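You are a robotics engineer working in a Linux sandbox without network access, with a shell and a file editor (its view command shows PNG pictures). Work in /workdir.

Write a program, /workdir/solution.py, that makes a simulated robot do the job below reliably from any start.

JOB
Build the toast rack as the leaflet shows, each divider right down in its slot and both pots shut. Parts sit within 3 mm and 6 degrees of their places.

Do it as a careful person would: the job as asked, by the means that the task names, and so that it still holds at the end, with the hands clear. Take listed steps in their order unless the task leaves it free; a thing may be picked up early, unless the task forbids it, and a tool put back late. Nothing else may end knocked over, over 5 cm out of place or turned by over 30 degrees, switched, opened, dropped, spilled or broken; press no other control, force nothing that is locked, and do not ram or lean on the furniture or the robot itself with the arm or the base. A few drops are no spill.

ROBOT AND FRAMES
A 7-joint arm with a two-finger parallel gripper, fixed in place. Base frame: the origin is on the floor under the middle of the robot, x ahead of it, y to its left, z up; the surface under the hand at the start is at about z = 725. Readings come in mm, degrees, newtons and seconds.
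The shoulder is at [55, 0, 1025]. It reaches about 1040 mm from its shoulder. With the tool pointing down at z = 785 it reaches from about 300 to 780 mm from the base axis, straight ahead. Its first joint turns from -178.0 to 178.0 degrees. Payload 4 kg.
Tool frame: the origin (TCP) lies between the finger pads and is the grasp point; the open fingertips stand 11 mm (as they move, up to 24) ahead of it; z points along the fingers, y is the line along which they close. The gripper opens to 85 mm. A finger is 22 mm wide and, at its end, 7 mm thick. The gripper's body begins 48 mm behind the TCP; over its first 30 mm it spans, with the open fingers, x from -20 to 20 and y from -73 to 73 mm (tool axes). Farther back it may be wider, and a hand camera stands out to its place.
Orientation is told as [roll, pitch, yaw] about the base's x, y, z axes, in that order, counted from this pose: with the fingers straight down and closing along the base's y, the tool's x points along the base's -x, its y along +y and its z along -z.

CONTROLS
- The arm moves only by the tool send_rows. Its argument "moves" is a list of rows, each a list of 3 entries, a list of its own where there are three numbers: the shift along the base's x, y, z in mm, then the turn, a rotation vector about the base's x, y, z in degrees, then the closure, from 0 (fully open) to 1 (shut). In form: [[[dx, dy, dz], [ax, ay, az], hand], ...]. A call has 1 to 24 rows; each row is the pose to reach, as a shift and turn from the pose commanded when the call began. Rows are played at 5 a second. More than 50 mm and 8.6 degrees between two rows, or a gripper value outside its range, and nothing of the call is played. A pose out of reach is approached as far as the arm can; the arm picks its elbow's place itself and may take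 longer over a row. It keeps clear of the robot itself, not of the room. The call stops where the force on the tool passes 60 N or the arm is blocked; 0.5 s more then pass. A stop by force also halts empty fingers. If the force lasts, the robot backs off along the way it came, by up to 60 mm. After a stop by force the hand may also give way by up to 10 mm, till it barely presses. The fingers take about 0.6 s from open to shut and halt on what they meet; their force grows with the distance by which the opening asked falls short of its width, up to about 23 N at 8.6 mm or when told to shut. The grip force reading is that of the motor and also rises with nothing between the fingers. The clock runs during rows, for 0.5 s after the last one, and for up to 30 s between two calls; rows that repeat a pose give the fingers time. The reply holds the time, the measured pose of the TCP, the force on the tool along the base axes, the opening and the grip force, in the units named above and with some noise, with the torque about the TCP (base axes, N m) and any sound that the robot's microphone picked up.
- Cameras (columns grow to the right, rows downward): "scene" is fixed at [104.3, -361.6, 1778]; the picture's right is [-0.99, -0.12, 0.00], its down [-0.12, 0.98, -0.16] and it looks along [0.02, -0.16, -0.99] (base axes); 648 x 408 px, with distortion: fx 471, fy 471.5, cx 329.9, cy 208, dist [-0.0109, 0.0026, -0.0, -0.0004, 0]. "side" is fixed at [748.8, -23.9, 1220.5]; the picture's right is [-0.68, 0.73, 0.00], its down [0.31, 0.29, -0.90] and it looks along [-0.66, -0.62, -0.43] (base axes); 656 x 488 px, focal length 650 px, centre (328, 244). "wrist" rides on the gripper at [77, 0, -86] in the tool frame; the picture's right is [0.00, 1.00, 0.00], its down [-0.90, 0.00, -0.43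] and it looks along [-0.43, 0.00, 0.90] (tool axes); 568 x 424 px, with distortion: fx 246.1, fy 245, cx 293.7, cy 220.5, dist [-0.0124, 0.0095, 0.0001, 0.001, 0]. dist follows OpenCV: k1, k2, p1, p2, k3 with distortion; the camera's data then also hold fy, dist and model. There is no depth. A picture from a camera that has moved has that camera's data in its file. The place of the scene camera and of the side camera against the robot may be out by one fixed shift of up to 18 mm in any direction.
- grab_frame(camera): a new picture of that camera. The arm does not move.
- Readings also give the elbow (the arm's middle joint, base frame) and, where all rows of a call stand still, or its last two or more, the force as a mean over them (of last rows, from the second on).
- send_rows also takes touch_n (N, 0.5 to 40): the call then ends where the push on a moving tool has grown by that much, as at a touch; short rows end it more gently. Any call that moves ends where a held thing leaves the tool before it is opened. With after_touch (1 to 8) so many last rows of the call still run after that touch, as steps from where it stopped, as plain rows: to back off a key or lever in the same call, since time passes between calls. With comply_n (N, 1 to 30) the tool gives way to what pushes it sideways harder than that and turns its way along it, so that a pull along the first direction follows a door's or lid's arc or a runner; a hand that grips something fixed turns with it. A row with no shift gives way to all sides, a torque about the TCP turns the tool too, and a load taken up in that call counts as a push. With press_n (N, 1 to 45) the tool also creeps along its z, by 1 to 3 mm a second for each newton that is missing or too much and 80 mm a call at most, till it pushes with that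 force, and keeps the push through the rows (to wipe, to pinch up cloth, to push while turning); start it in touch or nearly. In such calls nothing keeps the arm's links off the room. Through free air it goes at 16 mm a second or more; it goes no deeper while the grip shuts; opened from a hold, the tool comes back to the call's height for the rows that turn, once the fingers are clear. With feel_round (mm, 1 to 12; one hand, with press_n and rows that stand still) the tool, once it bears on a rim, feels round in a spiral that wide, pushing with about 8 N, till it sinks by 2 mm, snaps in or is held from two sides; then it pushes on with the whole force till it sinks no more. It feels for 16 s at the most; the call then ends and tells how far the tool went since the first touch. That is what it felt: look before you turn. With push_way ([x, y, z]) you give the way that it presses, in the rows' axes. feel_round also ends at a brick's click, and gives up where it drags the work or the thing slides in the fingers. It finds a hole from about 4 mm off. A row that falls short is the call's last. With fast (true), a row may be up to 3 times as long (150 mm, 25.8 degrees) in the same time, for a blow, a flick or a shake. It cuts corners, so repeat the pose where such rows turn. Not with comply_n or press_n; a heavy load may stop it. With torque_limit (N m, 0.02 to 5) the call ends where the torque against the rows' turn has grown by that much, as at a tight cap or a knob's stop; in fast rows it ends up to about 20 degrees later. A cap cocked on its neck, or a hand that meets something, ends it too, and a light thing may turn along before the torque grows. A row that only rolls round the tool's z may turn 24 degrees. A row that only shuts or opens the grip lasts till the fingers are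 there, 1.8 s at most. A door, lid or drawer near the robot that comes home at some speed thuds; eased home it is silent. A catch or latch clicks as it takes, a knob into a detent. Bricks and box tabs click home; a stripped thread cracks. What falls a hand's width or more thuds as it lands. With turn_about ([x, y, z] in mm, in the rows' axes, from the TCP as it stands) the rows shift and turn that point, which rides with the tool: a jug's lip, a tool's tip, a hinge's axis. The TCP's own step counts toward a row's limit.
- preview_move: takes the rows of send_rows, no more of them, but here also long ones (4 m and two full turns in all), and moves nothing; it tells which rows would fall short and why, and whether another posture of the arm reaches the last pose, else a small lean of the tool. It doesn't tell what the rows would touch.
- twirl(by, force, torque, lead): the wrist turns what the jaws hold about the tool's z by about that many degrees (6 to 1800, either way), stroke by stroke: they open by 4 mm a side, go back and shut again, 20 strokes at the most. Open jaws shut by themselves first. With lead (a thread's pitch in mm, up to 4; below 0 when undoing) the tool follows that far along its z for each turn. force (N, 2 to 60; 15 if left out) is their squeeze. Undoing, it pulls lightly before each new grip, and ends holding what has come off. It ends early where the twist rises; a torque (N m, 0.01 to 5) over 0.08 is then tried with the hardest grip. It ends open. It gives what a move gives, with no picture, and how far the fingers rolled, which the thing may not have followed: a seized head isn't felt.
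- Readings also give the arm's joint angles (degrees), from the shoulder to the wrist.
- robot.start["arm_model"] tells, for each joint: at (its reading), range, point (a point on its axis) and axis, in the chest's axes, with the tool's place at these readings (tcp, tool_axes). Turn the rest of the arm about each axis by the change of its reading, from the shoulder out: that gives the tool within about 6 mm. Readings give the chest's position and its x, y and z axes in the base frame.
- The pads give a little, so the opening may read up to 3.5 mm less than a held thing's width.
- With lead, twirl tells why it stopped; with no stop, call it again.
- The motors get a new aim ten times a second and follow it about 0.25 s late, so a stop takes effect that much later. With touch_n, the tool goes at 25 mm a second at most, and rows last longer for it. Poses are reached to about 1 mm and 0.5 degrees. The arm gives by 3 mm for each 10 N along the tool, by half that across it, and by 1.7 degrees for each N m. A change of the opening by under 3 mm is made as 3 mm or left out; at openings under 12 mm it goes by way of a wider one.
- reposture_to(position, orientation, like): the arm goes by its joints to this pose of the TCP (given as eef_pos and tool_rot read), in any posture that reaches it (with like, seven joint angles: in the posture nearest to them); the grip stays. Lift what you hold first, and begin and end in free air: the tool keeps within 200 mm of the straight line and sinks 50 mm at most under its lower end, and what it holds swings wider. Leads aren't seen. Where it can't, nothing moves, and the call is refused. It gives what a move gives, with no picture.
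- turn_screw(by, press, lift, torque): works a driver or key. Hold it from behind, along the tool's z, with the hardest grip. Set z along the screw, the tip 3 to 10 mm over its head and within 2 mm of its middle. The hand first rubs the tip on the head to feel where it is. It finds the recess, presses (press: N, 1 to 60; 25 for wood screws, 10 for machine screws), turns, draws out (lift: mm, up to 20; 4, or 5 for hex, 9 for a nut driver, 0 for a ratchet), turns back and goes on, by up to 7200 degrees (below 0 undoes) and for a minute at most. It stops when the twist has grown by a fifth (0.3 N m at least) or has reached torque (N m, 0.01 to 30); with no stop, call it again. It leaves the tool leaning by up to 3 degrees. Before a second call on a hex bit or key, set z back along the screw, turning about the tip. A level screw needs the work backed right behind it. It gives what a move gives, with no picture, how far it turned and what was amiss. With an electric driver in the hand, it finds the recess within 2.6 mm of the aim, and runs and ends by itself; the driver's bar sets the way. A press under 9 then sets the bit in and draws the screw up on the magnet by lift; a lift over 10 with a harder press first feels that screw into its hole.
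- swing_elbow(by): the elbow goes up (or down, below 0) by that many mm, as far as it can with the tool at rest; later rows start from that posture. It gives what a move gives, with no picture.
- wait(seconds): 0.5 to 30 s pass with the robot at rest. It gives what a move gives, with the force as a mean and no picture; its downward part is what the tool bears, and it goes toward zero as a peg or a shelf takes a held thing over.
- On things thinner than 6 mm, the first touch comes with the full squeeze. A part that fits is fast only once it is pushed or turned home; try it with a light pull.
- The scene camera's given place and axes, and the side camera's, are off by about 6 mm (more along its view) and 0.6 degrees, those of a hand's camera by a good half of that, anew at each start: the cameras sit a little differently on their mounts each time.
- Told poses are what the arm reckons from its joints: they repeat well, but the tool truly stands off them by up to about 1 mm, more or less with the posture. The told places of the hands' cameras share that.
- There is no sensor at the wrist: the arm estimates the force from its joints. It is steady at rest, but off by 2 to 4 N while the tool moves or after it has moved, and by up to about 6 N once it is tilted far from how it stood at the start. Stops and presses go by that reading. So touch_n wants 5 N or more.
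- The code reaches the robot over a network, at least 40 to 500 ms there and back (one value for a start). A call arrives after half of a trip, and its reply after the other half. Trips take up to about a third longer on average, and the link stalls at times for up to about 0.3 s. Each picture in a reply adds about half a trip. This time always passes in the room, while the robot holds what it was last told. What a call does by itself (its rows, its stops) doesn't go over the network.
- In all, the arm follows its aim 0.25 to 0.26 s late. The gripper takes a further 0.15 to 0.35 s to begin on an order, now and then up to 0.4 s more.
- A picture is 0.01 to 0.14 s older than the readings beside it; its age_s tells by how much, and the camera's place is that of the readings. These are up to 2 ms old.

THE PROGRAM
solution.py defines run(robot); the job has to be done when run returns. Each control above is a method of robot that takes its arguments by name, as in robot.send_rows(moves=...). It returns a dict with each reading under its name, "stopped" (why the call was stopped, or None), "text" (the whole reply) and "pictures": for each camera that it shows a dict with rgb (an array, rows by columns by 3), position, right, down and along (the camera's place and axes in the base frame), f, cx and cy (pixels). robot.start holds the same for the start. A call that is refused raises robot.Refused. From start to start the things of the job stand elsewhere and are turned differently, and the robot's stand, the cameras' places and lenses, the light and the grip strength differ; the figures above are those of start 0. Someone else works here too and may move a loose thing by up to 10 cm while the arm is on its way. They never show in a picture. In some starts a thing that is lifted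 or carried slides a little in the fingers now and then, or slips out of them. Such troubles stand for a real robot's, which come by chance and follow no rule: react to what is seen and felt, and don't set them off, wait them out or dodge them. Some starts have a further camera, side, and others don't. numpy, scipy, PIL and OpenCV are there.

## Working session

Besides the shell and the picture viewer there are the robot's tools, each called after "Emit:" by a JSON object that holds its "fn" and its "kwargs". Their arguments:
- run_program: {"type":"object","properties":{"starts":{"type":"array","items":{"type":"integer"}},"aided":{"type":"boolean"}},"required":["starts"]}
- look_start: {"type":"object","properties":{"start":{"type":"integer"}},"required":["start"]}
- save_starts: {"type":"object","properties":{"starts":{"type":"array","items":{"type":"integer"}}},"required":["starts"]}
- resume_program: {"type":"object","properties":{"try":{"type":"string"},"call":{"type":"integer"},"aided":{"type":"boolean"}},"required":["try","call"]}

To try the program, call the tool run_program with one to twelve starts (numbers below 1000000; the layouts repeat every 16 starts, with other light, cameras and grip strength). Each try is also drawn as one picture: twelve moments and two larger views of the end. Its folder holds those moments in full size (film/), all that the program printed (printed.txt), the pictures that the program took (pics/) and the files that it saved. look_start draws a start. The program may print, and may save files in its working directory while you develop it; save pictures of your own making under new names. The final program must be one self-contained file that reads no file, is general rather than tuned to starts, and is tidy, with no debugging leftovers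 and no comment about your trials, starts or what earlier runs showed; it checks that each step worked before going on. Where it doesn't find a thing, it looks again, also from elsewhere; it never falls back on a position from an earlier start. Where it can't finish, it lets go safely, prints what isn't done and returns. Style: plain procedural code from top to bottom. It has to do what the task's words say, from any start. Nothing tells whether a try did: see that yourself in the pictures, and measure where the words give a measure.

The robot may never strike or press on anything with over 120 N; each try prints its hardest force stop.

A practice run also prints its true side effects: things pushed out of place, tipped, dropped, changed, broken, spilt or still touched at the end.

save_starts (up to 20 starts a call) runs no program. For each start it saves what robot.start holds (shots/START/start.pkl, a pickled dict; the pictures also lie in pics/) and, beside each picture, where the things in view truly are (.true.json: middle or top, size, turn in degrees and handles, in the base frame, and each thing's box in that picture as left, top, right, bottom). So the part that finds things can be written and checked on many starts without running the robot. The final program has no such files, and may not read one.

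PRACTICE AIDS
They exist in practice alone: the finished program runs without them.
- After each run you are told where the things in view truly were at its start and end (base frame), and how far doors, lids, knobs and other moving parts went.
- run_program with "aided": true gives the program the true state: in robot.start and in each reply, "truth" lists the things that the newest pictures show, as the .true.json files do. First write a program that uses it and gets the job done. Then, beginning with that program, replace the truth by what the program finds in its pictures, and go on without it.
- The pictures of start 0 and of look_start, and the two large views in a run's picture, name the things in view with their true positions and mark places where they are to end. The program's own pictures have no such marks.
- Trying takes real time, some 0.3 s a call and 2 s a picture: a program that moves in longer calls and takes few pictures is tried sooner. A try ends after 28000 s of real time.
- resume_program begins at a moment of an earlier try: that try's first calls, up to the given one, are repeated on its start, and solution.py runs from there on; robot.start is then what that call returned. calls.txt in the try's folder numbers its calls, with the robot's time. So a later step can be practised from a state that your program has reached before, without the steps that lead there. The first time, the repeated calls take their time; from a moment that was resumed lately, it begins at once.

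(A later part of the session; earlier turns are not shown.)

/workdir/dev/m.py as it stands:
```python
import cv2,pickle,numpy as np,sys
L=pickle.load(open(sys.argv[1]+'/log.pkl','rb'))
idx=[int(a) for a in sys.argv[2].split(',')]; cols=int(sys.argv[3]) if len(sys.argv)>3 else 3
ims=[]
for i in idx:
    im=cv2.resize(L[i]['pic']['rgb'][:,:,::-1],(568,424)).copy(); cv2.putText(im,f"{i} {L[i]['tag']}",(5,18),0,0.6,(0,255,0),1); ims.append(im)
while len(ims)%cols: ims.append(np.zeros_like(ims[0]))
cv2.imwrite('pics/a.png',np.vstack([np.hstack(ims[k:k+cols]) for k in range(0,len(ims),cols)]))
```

Emit:
{"fn": "run_program", "kwargs": {"starts": [32,33,34,35,36,37,40,43,45,46,47,39], "aided": true}}

```text
start 32: the program ran to its end; ended at 44 s after 36 calls; force stops 0; side effects: none; picture: runs/009_start32/film.png
truly, at the start (base frame, mm): toast rack base middle [55.0, -612.0, 735.0], turned 80.0 degrees; brass ring handle middle [-219.0, -606.0, 800.0], turned -180.0 degrees; tall walnut divider middle [352.0, -655.0, 780.0], turned -176.0 degrees; tall walnut divider middle [256.0, -661.0, 780.0], turned -176.0 degrees; medium cherry divider middle [400.0, -652.0, 772.0], turned -176.0 degrees; medium cherry divider middle [-267.0, -607.0, 772.0], turned -180.0 degrees; low maple divider middle [304.0, -658.0, 765.0], turned -176.0 degrees; low maple divider middle [-171.0, -606.0, 765.0], turned -180.0 degrees; yellow butter pot middle [-180.0, -510.0, 751.0], turned -49.0 degrees; yellow pot lid middle [387.0, -435.0, 745.0], turned -26.0 degrees; red jam pot middle [263.0, -471.0, 751.0], turned 157.0 degrees; red pot lid middle [-114.0, -672.0, 745.0], turned 165.0 degrees; pink prep board middle [323.0, -587.0, 736.0], turned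 -176.0 degrees
truly, at the end (base frame, mm): toast rack base middle [55.0, -612.0, 735.0], turned 80.0 degrees; brass ring handle middle [-219.0, -606.0, 800.0], turned -180.0 degrees; tall walnut divider middle [352.0, -655.0, 780.0], turned -176.0 degrees; tall walnut divider middle [256.0, -661.0, 780.0], turned -176.0 degrees; medium cherry divider middle [400.0, -652.0, 772.0], turned -176.0 degrees; medium cherry divider middle [-267.0, -607.0, 772.0], turned -180.0 degrees; low maple divider middle [304.0, -658.0, 765.0], turned -176.0 degrees; low maple divider middle [-171.0, -606.0, 765.0], turned -180.0 degrees; yellow butter pot middle [-180.0, -510.0, 751.0], turned -49.0 degrees; yellow pot lid middle [387.0, -435.0, 745.0], turned -26.0 degrees; red jam pot middle [263.0, -471.0, 751.0], turned 157.0 degrees; red pot lid middle [-114.0, -672.0, 745.0], turned 165.0 degrees; toast rack leaflet middle [77.0, -889.0, 858.0], turned 177.0 degrees; pink prep board middle [323.0, -587.0, 736.0], turned -176.0 degrees; purple prep board middle [-219.0, -536.0, 736.0], turned -180.0 degrees

start 33: the program ran to its end; ended at 46 s after 37 calls; force stops 0; side effects: none; picture: runs/009_start33/film.png
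truly, at the start (base frame, mm): toast rack base middle [88.0, -566.0, 735.0], turned -168.0 degrees; brass ring handle middle [-217.0, -636.0, 800.0], turned 169.0 degrees; tall walnut divider middle [359.0, -567.0, 780.0], turned 179.0 degrees; tall walnut divider middle [263.0, -566.0, 780.0], turned 179.0 degrees; medium cherry divider middle [407.0, -568.0, 772.0], turned 179.0 degrees; medium cherry divider middle [-264.0, -627.0, 772.0], turned 169.0 degrees; low maple divider middle [311.0, -567.0, 765.0], turned 179.0 degrees; low maple divider middle [-170.0, -646.0, 765.0], turned 169.0 degrees; yellow butter pot middle [-91.0, -642.0, 748.0], turned -153.0 degrees; yellow pot lid middle [251.0, -483.0, 745.0], turned -178.0 degrees; red jam pot middle [291.0, -421.0, 751.0], turned 179.0 degrees; red pot lid middle [-245.0, -450.0, 745.0], turned 147.0 degrees; purple prep board middle [-203.0, -568.0, 736.0], turned 169.0 degrees
truly, at the end (base frame, mm): toast rack base middle [88.0, -566.0, 735.0], turned -168.0 degrees; brass ring handle middle [-217.0, -636.0, 800.0], turned 169.0 degrees; tall walnut divider middle [359.0, -567.0, 780.0], turned 179.0 degrees; tall walnut divider middle [263.0, -566.0, 780.0], turned 179.0 degrees; medium cherry divider middle [407.0, -568.0, 772.0], turned 179.0 degrees; medium cherry divider middle [-264.0, -627.0, 772.0], turned 169.0 degrees; low maple divider middle [311.0, -567.0, 765.0], turned 179.0 degrees; low maple divider middle [-170.0, -646.0, 765.0], turned 169.0 degrees; yellow butter pot middle [-91.0, -642.0, 748.0], turned -153.0 degrees; yellow pot lid middle [251.0, -483.0, 745.0], turned -178.0 degrees; red jam pot middle [291.0, -421.0, 751.0], turned 179.0 degrees; red pot lid middle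 [-245.0, -450.0, 745.0], turned 147.0 degrees; pink prep board middle [335.0, -497.0, 736.0], turned 179.0 degrees; purple prep board middle [-203.0, -568.0, 736.0], turned 169.0 degrees; toast rack leaflet middle [-4.0, -922.0, 858.0], turned -166.0 degrees

start 34: the program ran to its end; ended at 43 s after 37 calls; force stops 0; side effects: none; picture: runs/009_start34/film.png
truly, at the start (base frame, mm): toast rack base middle [373.0, -417.0, 735.0], turned 146.0 degrees; brass ring handle middle [296.0, -667.0, 800.0], turned -133.0 degrees; tall walnut divider middle [683.0, -277.0, 780.0], turned -122.0 degrees; tall walnut divider middle [632.0, -358.0, 780.0], turned -122.0 degrees; medium cherry divider middle [709.0, -236.0, 772.0], turned -122.0 degrees; medium cherry divider middle [263.0, -703.0, 772.0], turned -133.0 degrees; low maple divider middle [658.0, -317.0, 765.0], turned -122.0 degrees; low maple divider middle [328.0, -632.0, 765.0], turned -133.0 degrees; yellow butter pot middle [224.0, -488.0, 751.0], turned -42.0 degrees; yellow pot lid middle [745.0, -347.0, 743.0], turned -58.0 degrees; red jam pot middle [484.0, -257.0, 751.0], turned 120.0 degrees; red pot lid middle [105.0, -629.0, 745.0], turned 48.0 degrees; purple prep board middle [244.0, -620.0, 736.0], turned -133.0 degrees
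truly, at the end (base frame, mm): toast rack base middle [373.0, -417.0, 735.0], turned 146.0 degrees; brass ring handle middle [296.0, -667.0, 800.0], turned -133.0 degrees; tall walnut divider middle [683.0, -277.0, 780.0], turned -122.0 degrees; tall walnut divider middle [632.0, -358.0, 780.0], turned -122.0 degrees; medium cherry divider middle [709.0, -236.0, 772.0], turned -122.0 degrees; medium cherry divider middle [263.0, -703.0, 772.0], turned -133.0 degrees; low maple divider middle [658.0, -317.0, 765.0], turned -122.0 degrees; low maple divider middle [328.0, -632.0, 765.0], turned -133.0 degrees; yellow butter pot middle [224.0, -488.0, 751.0], turned -42.0 degrees; yellow pot lid middle [745.0, -347.0, 743.0], turned -58.0 degrees; red jam pot middle [484.0, -257.0, 751.0], turned 120.0 degrees; red pot lid middle [105.0, -629.0, 745.0], turned 48.0 degrees; purple prep board middle [244.0, -620.0, 736.0], turned -133.0 degrees; pink prep board middle [611.0, -260.0, 736.0], turned -122.0 degrees; toast rack leaflet middle [656.0, -711.0, 858.0], turned -126.0 degrees

start 35: the program ran to its end; ended at 54 s after 37 calls; force stops 0; side effects: none; picture: runs/009_start35/film.png
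truly, at the start (base frame, mm): toast rack base middle [20.0, -574.0, 735.0], turned 88.0 degrees; brass ring handle middle [-240.0, -611.0, 800.0], turned -179.0 degrees; tall walnut divider middle [313.0, -578.0, 780.0], turned -172.0 degrees; tall walnut divider middle [218.0, -592.0, 780.0], turned -172.0 degrees; medium cherry divider middle [361.0, -572.0, 772.0], turned -172.0 degrees; medium cherry divider middle [-288.0, -612.0, 772.0], turned -179.0 degrees; low maple divider middle [266.0, -585.0, 765.0], turned -172.0 degrees; low maple divider middle [-192.0, -610.0, 765.0], turned -179.0 degrees; yellow butter pot middle [-170.0, -537.0, 751.0], turned -71.0 degrees; yellow pot lid middle [202.0, -363.0, 743.0], turned -79.0 degrees; red jam pot middle [214.0, -488.0, 751.0], turned 18.0 degrees; red pot lid middle [-365.0, -426.0, 742.0], turned 110.0 degrees; purple prep board middle [-242.0, -541.0, 736.0], turned -179.0 degrees; pink prep board middle [280.0, -512.0, 736.0], turned -172.0 degrees
truly, at the end (base frame, mm): toast rack base middle [20.0, -574.0, 735.0], turned 88.0 degrees; brass ring handle middle [-240.0, -611.0, 800.0], turned -179.0 degrees; tall walnut divider middle [313.0, -578.0, 780.0], turned -172.0 degrees; tall walnut divider middle [218.0, -592.0, 780.0], turned -172.0 degrees; medium cherry divider middle [361.0, -572.0, 772.0], turned -172.0 degrees; medium cherry divider middle [-288.0, -612.0, 772.0], turned -179.0 degrees; low maple divider middle [266.0, -585.0, 765.0], turned -172.0 degrees; low maple divider middle [-192.0, -610.0, 765.0], turned -179.0 degrees; yellow butter pot middle [-170.0, -537.0, 751.0], turned -71.0 degrees; yellow pot lid middle [202.0, -363.0, 743.0], turned -79.0 degrees; red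 jam pot middle [214.0, -488.0, 751.0], turned 18.0 degrees; red pot lid middle [-365.0, -426.0, 742.0], turned 110.0 degrees; pink prep board middle [280.0, -512.0, 736.0], turned -172.0 degrees; purple prep board middle [-242.0, -541.0, 736.0], turned -179.0 degrees; toast rack leaflet middle [-80.0, -929.0, 858.0], turned 174.0 degrees

start 36: the program ran to its end; ended at 46 s after 36 calls; force stops 0; side effects: none; picture: runs/009_start36/film.png
truly, at the start (base frame, mm): toast rack base middle [30.0, -628.0, 735.0], turned -177.0 degrees; brass ring handle middle [-261.0, -583.0, 800.0], turned -173.0 degrees; tall walnut divider middle [300.0, -604.0, 780.0], turned 167.0 degrees; tall walnut divider middle [207.0, -582.0, 780.0], turned 167.0 degrees; medium cherry divider middle [347.0, -615.0, 772.0], turned 167.0 degrees; medium cherry divider middle [-309.0, -588.0, 772.0], turned -173.0 degrees; low maple divider middle [253.0, -593.0, 765.0], turned 167.0 degrees; low maple divider middle [-213.0, -577.0, 765.0], turned -173.0 degrees; yellow butter pot middle [-278.0, -371.0, 751.0], turned 97.0 degrees; yellow pot lid middle [438.0, -427.0, 743.0], turned -46.0 degrees; red jam pot middle [250.0, -475.0, 751.0], turned -178.0 degrees; red pot lid middle [-176.0, -405.0, 745.0], turned -92.0 degrees; purple prep board middle [-269.0, -513.0, 736.0], turned -173.0 degrees; yellow beaker middle [-450.0, -635.0, 769.0], turned 180.0 degrees; green beaker middle [-405.0, -730.0, 769.0], turned 180.0 degrees
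truly, at the end (base frame, mm): toast rack base middle [30.0, -628.0, 735.0], turned -177.0 degrees; brass ring handle middle [-261.0, -583.0, 800.0], turned -173.0 degrees; tall walnut divider middle [300.0, -604.0, 780.0], turned 167.0 degrees; tall walnut divider middle [207.0, -582.0, 780.0], turned 167.0 degrees; medium cherry divider middle [347.0, -615.0, 772.0], turned 167.0 degrees; medium cherry divider middle [-309.0, -588.0, 772.0], turned -173.0 degrees; low maple divider middle [253.0, -593.0, 765.0], turned 167.0 degrees; low maple divider middle [-213.0, -577.0, 765.0], turned -173.0 degrees; yellow butter pot middle [-278.0, -371.0, 751.0], turned 97.0 degrees; yellow pot lid middle [438.0, -427.0, 743.0], turned -46.0 degrees; red jam pot middle [250.0, -475.0, 751.0], turned -178.0 degrees; red pot lid middle [-176.0, -405.0, 745.0], turned -92.0 degrees; pink prep board middle [293.0, -531.0, 736.0], turned 167.0 degrees; toast rack leaflet middle [4.0, -948.0, 858.0], turned -163.0 degrees; purple prep board middle [-269.0, -513.0, 736.0], turned -173.0 degrees

start 37: the program ran to its end; ended at 44 s after 37 calls; force stops 0; side effects: none; picture: runs/009_start37/film.png
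truly, at the start (base frame, mm): toast rack base middle [157.0, -507.0, 735.0], turned 163.0 degrees; brass ring handle middle [-124.0, -621.0, 800.0], turned 178.0 degrees; tall walnut divider middle [467.0, -605.0, 780.0], turned 179.0 degrees; tall walnut divider middle [371.0, -605.0, 780.0], turned 179.0 degrees; medium cherry divider middle [515.0, -606.0, 772.0], turned 179.0 degrees; medium cherry divider middle [-172.0, -620.0, 772.0], turned 178.0 degrees; low maple divider middle [419.0, -605.0, 765.0], turned 179.0 degrees; low maple divider middle [-76.0, -623.0, 765.0], turned 178.0 degrees; yellow butter pot middle [-100.0, -530.0, 751.0], turned -13.0 degrees; yellow pot lid middle [333.0, -678.0, 745.0], turned 129.0 degrees; red jam pot middle [381.0, -482.0, 751.0], turned 101.0 degrees; red pot lid middle [-225.0, -524.0, 745.0], turned -141.0 degrees; pink prep board middle [443.0, -535.0, 736.0], turned 179.0 degrees
truly, at the end (base frame, mm): toast rack base middle [157.0, -507.0, 735.0], turned 163.0 degrees; brass ring handle middle [-124.0, -621.0, 800.0], turned 178.0 degrees; tall walnut divider middle [467.0, -605.0, 780.0], turned 179.0 degrees; tall walnut divider middle [371.0, -605.0, 780.0], turned 179.0 degrees; medium cherry divider middle [515.0, -606.0, 772.0], turned 179.0 degrees; medium cherry divider middle [-172.0, -620.0, 772.0], turned 178.0 degrees; low maple divider middle [419.0, -605.0, 765.0], turned 179.0 degrees; low maple divider middle [-76.0, -623.0, 765.0], turned 178.0 degrees; yellow butter pot middle [-100.0, -530.0, 751.0], turned -13.0 degrees; yellow pot lid middle [333.0, -678.0, 745.0], turned 129.0 degrees; red jam pot middle [381.0, -482.0, 751.0], turned 101.0 degrees; red pot lid middle [-225.0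, -524.0, 745.0], turned -141.0 degrees; pink prep board middle [443.0, -535.0, 736.0], turned 179.0 degrees; purple prep board middle [-122.0, -551.0, 736.0], turned 178.0 degrees; toast rack leaflet middle [62.0, -907.0, 858.0], turned -177.0 degrees

start 40: the program ran to its end; ended at 46 s after 36 calls; force stops 0; side effects: none; picture: runs/009_start40/film.png
truly, at the start (base frame, mm): toast rack base middle [290.0, -361.0, 735.0], turned -117.0 degrees; brass ring handle middle [185.0, -638.0, 800.0], turned -130.0 degrees; tall walnut divider middle [596.0, -221.0, 780.0], turned -132.0 degrees; tall walnut divider middle [532.0, -293.0, 780.0], turned -132.0 degrees; medium cherry divider middle [628.0, -185.0, 772.0], turned -132.0 degrees; medium cherry divider middle [154.0, -675.0, 772.0], turned -130.0 degrees; low maple divider middle [564.0, -257.0, 765.0], turned -132.0 degrees; low maple divider middle [216.0, -602.0, 765.0], turned -130.0 degrees; yellow butter pot middle [133.0, -493.0, 751.0], turned -1.0 degrees; yellow pot lid middle [349.0, -152.0, 743.0], turned 103.0 degrees; red jam pot middle [441.0, -176.0, 751.0], turned -132.0 degrees; red pot lid middle [65.0, -423.0, 743.0], turned -42.0 degrees; pink prep board middle [527.0, -192.0, 736.0], turned -132.0 degrees
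truly, at the end (base frame, mm): toast rack base middle [290.0, -361.0, 735.0], turned -117.0 degrees; brass ring handle middle [185.0, -638.0, 800.0], turned -130.0 degrees; tall walnut divider middle [596.0, -221.0, 780.0], turned -132.0 degrees; tall walnut divider middle [532.0, -293.0, 780.0], turned -132.0 degrees; medium cherry divider middle [628.0, -185.0, 772.0], turned -132.0 degrees; medium cherry divider middle [154.0, -675.0, 772.0], turned -130.0 degrees; low maple divider middle [564.0, -257.0, 765.0], turned -132.0 degrees; low maple divider middle [216.0, -602.0, 765.0], turned -130.0 degrees; yellow butter pot middle [133.0, -493.0, 751.0], turned -1.0 degrees; yellow pot lid middle [349.0, -152.0, 743.0], turned 103.0 degrees; red jam pot middle [441.0, -176.0, 751.0], turned -132.0 degrees; red pot lid middle [65.0, -423.0, 743.0], turned -42.0 degrees; purple prep board middle [131.0, -594.0, 736.0], turned -130.0 degrees; pink prep board middle [527.0, -192.0, 736.0], turned -132.0 degrees

start 43: the program ran to its end; ended at 55 s after 36 calls; force stops 0; side effects: none; picture: runs/009_start43/film.png
truly, at the start (base frame, mm): toast rack base middle [176.0, -550.0, 735.0], turned 76.0 degrees; brass ring handle middle [-115.0, -606.0, 800.0], turned -173.0 degrees; tall walnut divider middle [465.0, -625.0, 780.0], turned -177.0 degrees; tall walnut divider middle [369.0, -630.0, 780.0], turned -177.0 degrees; medium cherry divider middle [513.0, -623.0, 772.0], turned -177.0 degrees; medium cherry divider middle [-163.0, -611.0, 772.0], turned -173.0 degrees; low maple divider middle [417.0, -628.0, 765.0], turned -177.0 degrees; low maple divider middle [-67.0, -600.0, 765.0], turned -173.0 degrees; yellow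 butter pot middle [-92.0, -366.0, 748.0], turned 21.0 degrees; yellow pot lid middle [500.0, -446.0, 745.0], turned -106.0 degrees; red jam pot middle [365.0, -449.0, 751.0], turned -167.0 degrees; red pot lid middle [-79.0, -689.0, 743.0], turned -58.0 degrees
truly, at the end (base frame, mm): toast rack base middle [176.0, -550.0, 735.0], turned 76.0 degrees; brass ring handle middle [-115.0, -606.0, 800.0], turned -173.0 degrees; tall walnut divider middle [465.0, -625.0, 780.0], turned -177.0 degrees; tall walnut divider middle [369.0, -630.0, 780.0], turned -177.0 degrees; medium cherry divider middle [513.0, -623.0, 772.0], turned -177.0 degrees; medium cherry divider middle [-163.0, -611.0, 772.0], turned -173.0 degrees; low maple divider middle [417.0, -628.0, 765.0], turned -177.0 degrees; low maple divider middle [-67.0, -600.0, 765.0], turned -173.0 degrees; yellow butter pot middle [-92.0, -366.0, 748.0], turned 21.0 degrees; yellow pot lid middle [500.0, -446.0, 745.0], turned -106.0 degrees; red jam pot middle [365.0, -449.0, 751.0], turned -167.0 degrees; red pot lid middle [-79.0, -689.0, 743.0], turned -58.0 degrees; pink prep board middle [438.0, -557.0, 736.0], turned -177.0 degrees; purple prep board middle [-124.0, -536.0, 736.0], turned -173.0 degrees; toast rack leaflet middle [41.0, -926.0, 858.0], turned 170.0 degrees

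start 45: the program ran to its end; ended at 43 s after 36 calls; force stops 0; side effects: none; picture: runs/009_start45/film.png
truly, at the start (base frame, mm): toast rack base middle [37.0, -608.0, 735.0], turned 91.0 degrees; brass ring handle middle [-220.0, -611.0, 800.0], turned -172.0 degrees; tall walnut divider middle [325.0, -593.0, 780.0], turned 174.0 degrees; tall walnut divider middle [230.0, -583.0, 780.0], turned 174.0 degrees; medium cherry divider middle [373.0, -598.0, 772.0], turned 174.0 degrees; medium cherry divider middle [-267.0, -617.0, 772.0], turned -172.0 degrees; low maple divider middle [278.0, -588.0, 765.0], turned 174.0 degrees; low maple divider middle [-172.0, -604.0, 765.0], turned -172.0 degrees; yellow butter pot middle [-241.0, -475.0, 751.0], turned -61.0 degrees; yellow pot lid middle [353.0, -425.0, 745.0], turned 67.0 degrees; red jam pot middle [272.0, -413.0, 751.0], turned 150.0 degrees; red pot lid middle [-169.0, -369.0, 742.0], turned -148.0 degrees; pink prep board middle [309.0, -521.0, 736.0], turned 174.0 degrees
truly, at the end (base frame, mm): toast rack base middle [37.0, -608.0, 735.0], turned 91.0 degrees; brass ring handle middle [-220.0, -611.0, 800.0], turned -172.0 degrees; tall walnut divider middle [325.0, -593.0, 780.0], turned 174.0 degrees; tall walnut divider middle [230.0, -583.0, 780.0], turned 174.0 degrees; medium cherry divider middle [373.0, -598.0, 772.0], turned 174.0 degrees; medium cherry divider middle [-267.0, -617.0, 772.0], turned -172.0 degrees; low maple divider middle [278.0, -588.0, 765.0], turned 174.0 degrees; low maple divider middle [-172.0, -604.0, 765.0], turned -172.0 degrees; yellow butter pot middle [-241.0, -475.0, 751.0], turned -61.0 degrees; yellow pot lid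 middle [353.0, -425.0, 745.0], turned 67.0 degrees; red jam pot middle [272.0, -413.0, 751.0], turned 150.0 degrees; red pot lid middle [-169.0, -369.0, 742.0], turned -148.0 degrees; toast rack leaflet middle [-55.0, -827.0, 858.0], turned -180.0 degrees; purple prep board middle [-229.0, -541.0, 736.0], turned -172.0 degrees; pink prep board middle [309.0, -521.0, 736.0], turned 174.0 degrees

start 46: the program ran to its end; ended at 53 s after 37 calls; force stops 0; side effects: none; picture: runs/009_start46/film.png
truly, at the start (base frame, mm): toast rack base middle [272.0, -308.0, 735.0], turned -68.0 degrees; brass ring handle middle [197.0, -599.0, 800.0], turned -122.0 degrees; tall walnut divider middle [596.0, -247.0, 780.0], turned -139.0 degrees; tall walnut divider middle [524.0, -311.0, 780.0], turned -139.0 degrees; medium cherry divider middle [632.0, -216.0, 772.0], turned -139.0 degrees; medium cherry divider middle [171.0, -640.0, 772.0], turned -122.0 degrees; low maple divider middle [560.0, -279.0, 765.0], turned -139.0 degrees; low maple divider middle [222.0, -558.0, 765.0], turned -122.0 degrees; yellow butter pot middle [136.0, -511.0, 751.0], turned -51.0 degrees; yellow pot lid middle [483.0, -40.0, 743.0], turned -12.0 degrees; red jam pot middle [434.0, -176.0, 751.0], turned 176.0 degrees; red pot lid middle [46.0, -432.0, 745.0], turned -25.0 degrees; pink prep board middle [532.0, -211.0, 736.0], turned -139.0 degrees
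truly, at the end (base frame, mm): toast rack base middle [272.0, -308.0, 735.0], turned -68.0 degrees; brass ring handle middle [197.0, -599.0, 800.0], turned -122.0 degrees; tall walnut divider middle [596.0, -247.0, 780.0], turned -139.0 degrees; tall walnut divider middle [524.0, -311.0, 780.0], turned -139.0 degrees; medium cherry divider middle [632.0, -216.0, 772.0], turned -139.0 degrees; medium cherry divider middle [171.0, -640.0, 772.0], turned -122.0 degrees; low maple divider middle [560.0, -279.0, 765.0], turned -139.0 degrees; low maple divider middle [222.0, -558.0, 765.0], turned -122.0 degrees; yellow butter pot middle [136.0, -511.0, 751.0], turned -51.0 degrees; yellow pot lid middle [483.0, -40.0, 743.0], turned -12.0 degrees; red jam pot middle [434.0, -176.0, 751.0], turned 176.0 degrees; red pot lid middle [46.0, -432.0, 745.0], turned -25.0 degrees; pink prep board middle [532.0, -211.0, 736.0], turned -139.0 degrees; purple prep board middle [137.0, -562.0, 736.0], turned -122.0 degrees

start 47: the program ran to its end; ended at 51 s after 36 calls; force stops 0; side effects: none; picture: runs/009_start47/film.png
truly, at the start (base frame, mm): toast rack base middle [156.0, -546.0, 735.0], turned -166.0 degrees; brass ring handle middle [-134.0, -528.0, 800.0], turned -176.0 degrees; tall walnut divider middle [451.0, -559.0, 780.0], turned -172.0 degrees; tall walnut divider middle [356.0, -572.0, 780.0], turned -172.0 degrees; medium cherry divider middle [499.0, -552.0, 772.0], turned -172.0 degrees; medium cherry divider middle [-181.0, -532.0, 772.0], turned -176.0 degrees; low maple divider middle [404.0, -565.0, 765.0], turned -172.0 degrees; low maple divider middle [-86.0, -525.0, 765.0], turned -176.0 degrees; yellow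 butter pot middle [-21.0, -372.0, 748.0], turned 57.0 degrees; yellow pot lid middle [442.0, -328.0, 743.0], turned -42.0 degrees; red jam pot middle [331.0, -359.0, 751.0], turned 66.0 degrees; red pot lid middle [-150.0, -327.0, 745.0], turned 103.0 degrees; pink prep board middle [418.0, -493.0, 736.0], turned -172.0 degrees
truly, at the end (base frame, mm): toast rack base middle [156.0, -546.0, 735.0], turned -166.0 degrees; brass ring handle middle [-134.0, -528.0, 800.0], turned -176.0 degrees; tall walnut divider middle [451.0, -559.0, 780.0], turned -172.0 degrees; tall walnut divider middle [356.0, -572.0, 780.0], turned -172.0 degrees; medium cherry divider middle [499.0, -552.0, 772.0], turned -172.0 degrees; medium cherry divider middle [-181.0, -532.0, 772.0], turned -176.0 degrees; low maple divider middle [404.0, -565.0, 765.0], turned -172.0 degrees; low maple divider middle [-86.0, -525.0, 765.0], turned -176.0 degrees; yellow butter pot middle [-21.0, -372.0, 748.0], turned 57.0 degrees; yellow pot lid middle [442.0, -328.0, 743.0], turned -42.0 degrees; red jam pot middle [331.0, -359.0, 751.0], turned 66.0 degrees; red pot lid middle [-150.0, -327.0, 745.0], turned 103.0 degrees; pink prep board middle [418.0, -493.0, 736.0], turned -172.0 degrees; toast rack leaflet middle [160.0, -886.0, 858.0], turned -168.0 degrees; purple prep board middle [-139.0, -458.0, 736.0], turned -176.0 degrees

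start 39: the program ran to its end; ended at 49 s after 36 calls; force stops 0; side effects: none; picture: runs/009_start39/film.png
truly, at the start (base frame, mm): toast rack base middle [10.0, -520.0, 735.0], turned -60.0 degrees; brass ring handle middle [-260.0, -589.0, 800.0], turned -173.0 degrees; tall walnut divider middle [305.0, -639.0, 780.0], turned 178.0 degrees; tall walnut divider middle [209.0, -635.0, 780.0], turned 178.0 degrees; medium cherry divider middle [353.0, -641.0, 772.0], turned 178.0 degrees; medium cherry divider middle [-308.0, -595.0, 772.0], turned -173.0 degrees; low maple divider middle [257.0, -637.0, 765.0], turned 178.0 degrees; low maple divider middle [-213.0, -583.0, 765.0], turned -173.0 degrees; yellow butter pot middle [-201.0, -409.0, 751.0], turned -137.0 degrees; yellow pot lid middle [219.0, -352.0, 737.0], turned 173.0 degrees; red jam pot middle [228.0, -478.0, 751.0], turned -141.0 degrees; red pot lid middle [-374.0, -371.0, 742.0], turned 32.0 degrees; pink prep board middle [284.0, -568.0, 736.0], turned 178.0 degrees
truly, at the end (base frame, mm): toast rack base middle [10.0, -520.0, 735.0], turned -60.0 degrees; brass ring handle middle [-260.0, -589.0, 800.0], turned -173.0 degrees; tall walnut divider middle [305.0, -639.0, 780.0], turned 178.0 degrees; tall walnut divider middle [209.0, -635.0, 780.0], turned 178.0 degrees; medium cherry divider middle [353.0, -641.0, 772.0], turned 178.0 degrees; medium cherry divider middle [-308.0, -595.0, 772.0], turned -173.0 degrees; low maple divider middle [257.0, -637.0, 765.0], turned 178.0 degrees; low maple divider middle [-213.0, -583.0, 765.0], turned -173.0 degrees; yellow butter pot middle [-201.0, -409.0, 751.0], turned -137.0 degrees; yellow pot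 lid middle [219.0, -352.0, 737.0], turned 173.0 degrees; red jam pot middle [228.0, -478.0, 751.0], turned -141.0 degrees; red pot lid middle [-374.0, -371.0, 742.0], turned 32.0 degrees; pink prep board middle [284.0, -568.0, 736.0], turned 178.0 degrees; purple prep board middle [-269.0, -519.0, 736.0], turned -173.0 degrees; toast rack leaflet middle [37.0, -936.0, 858.0], turned -171.0 degrees
```

```bash
cd /workdir && python dev/m.py runs/009_start34 1,2,3,6,5,4,7,8,9 3; cat runs/009_start*/dbg.txt | sort | uniq -c | cut -c1-200
```

```text
    108 every row is in reach
```

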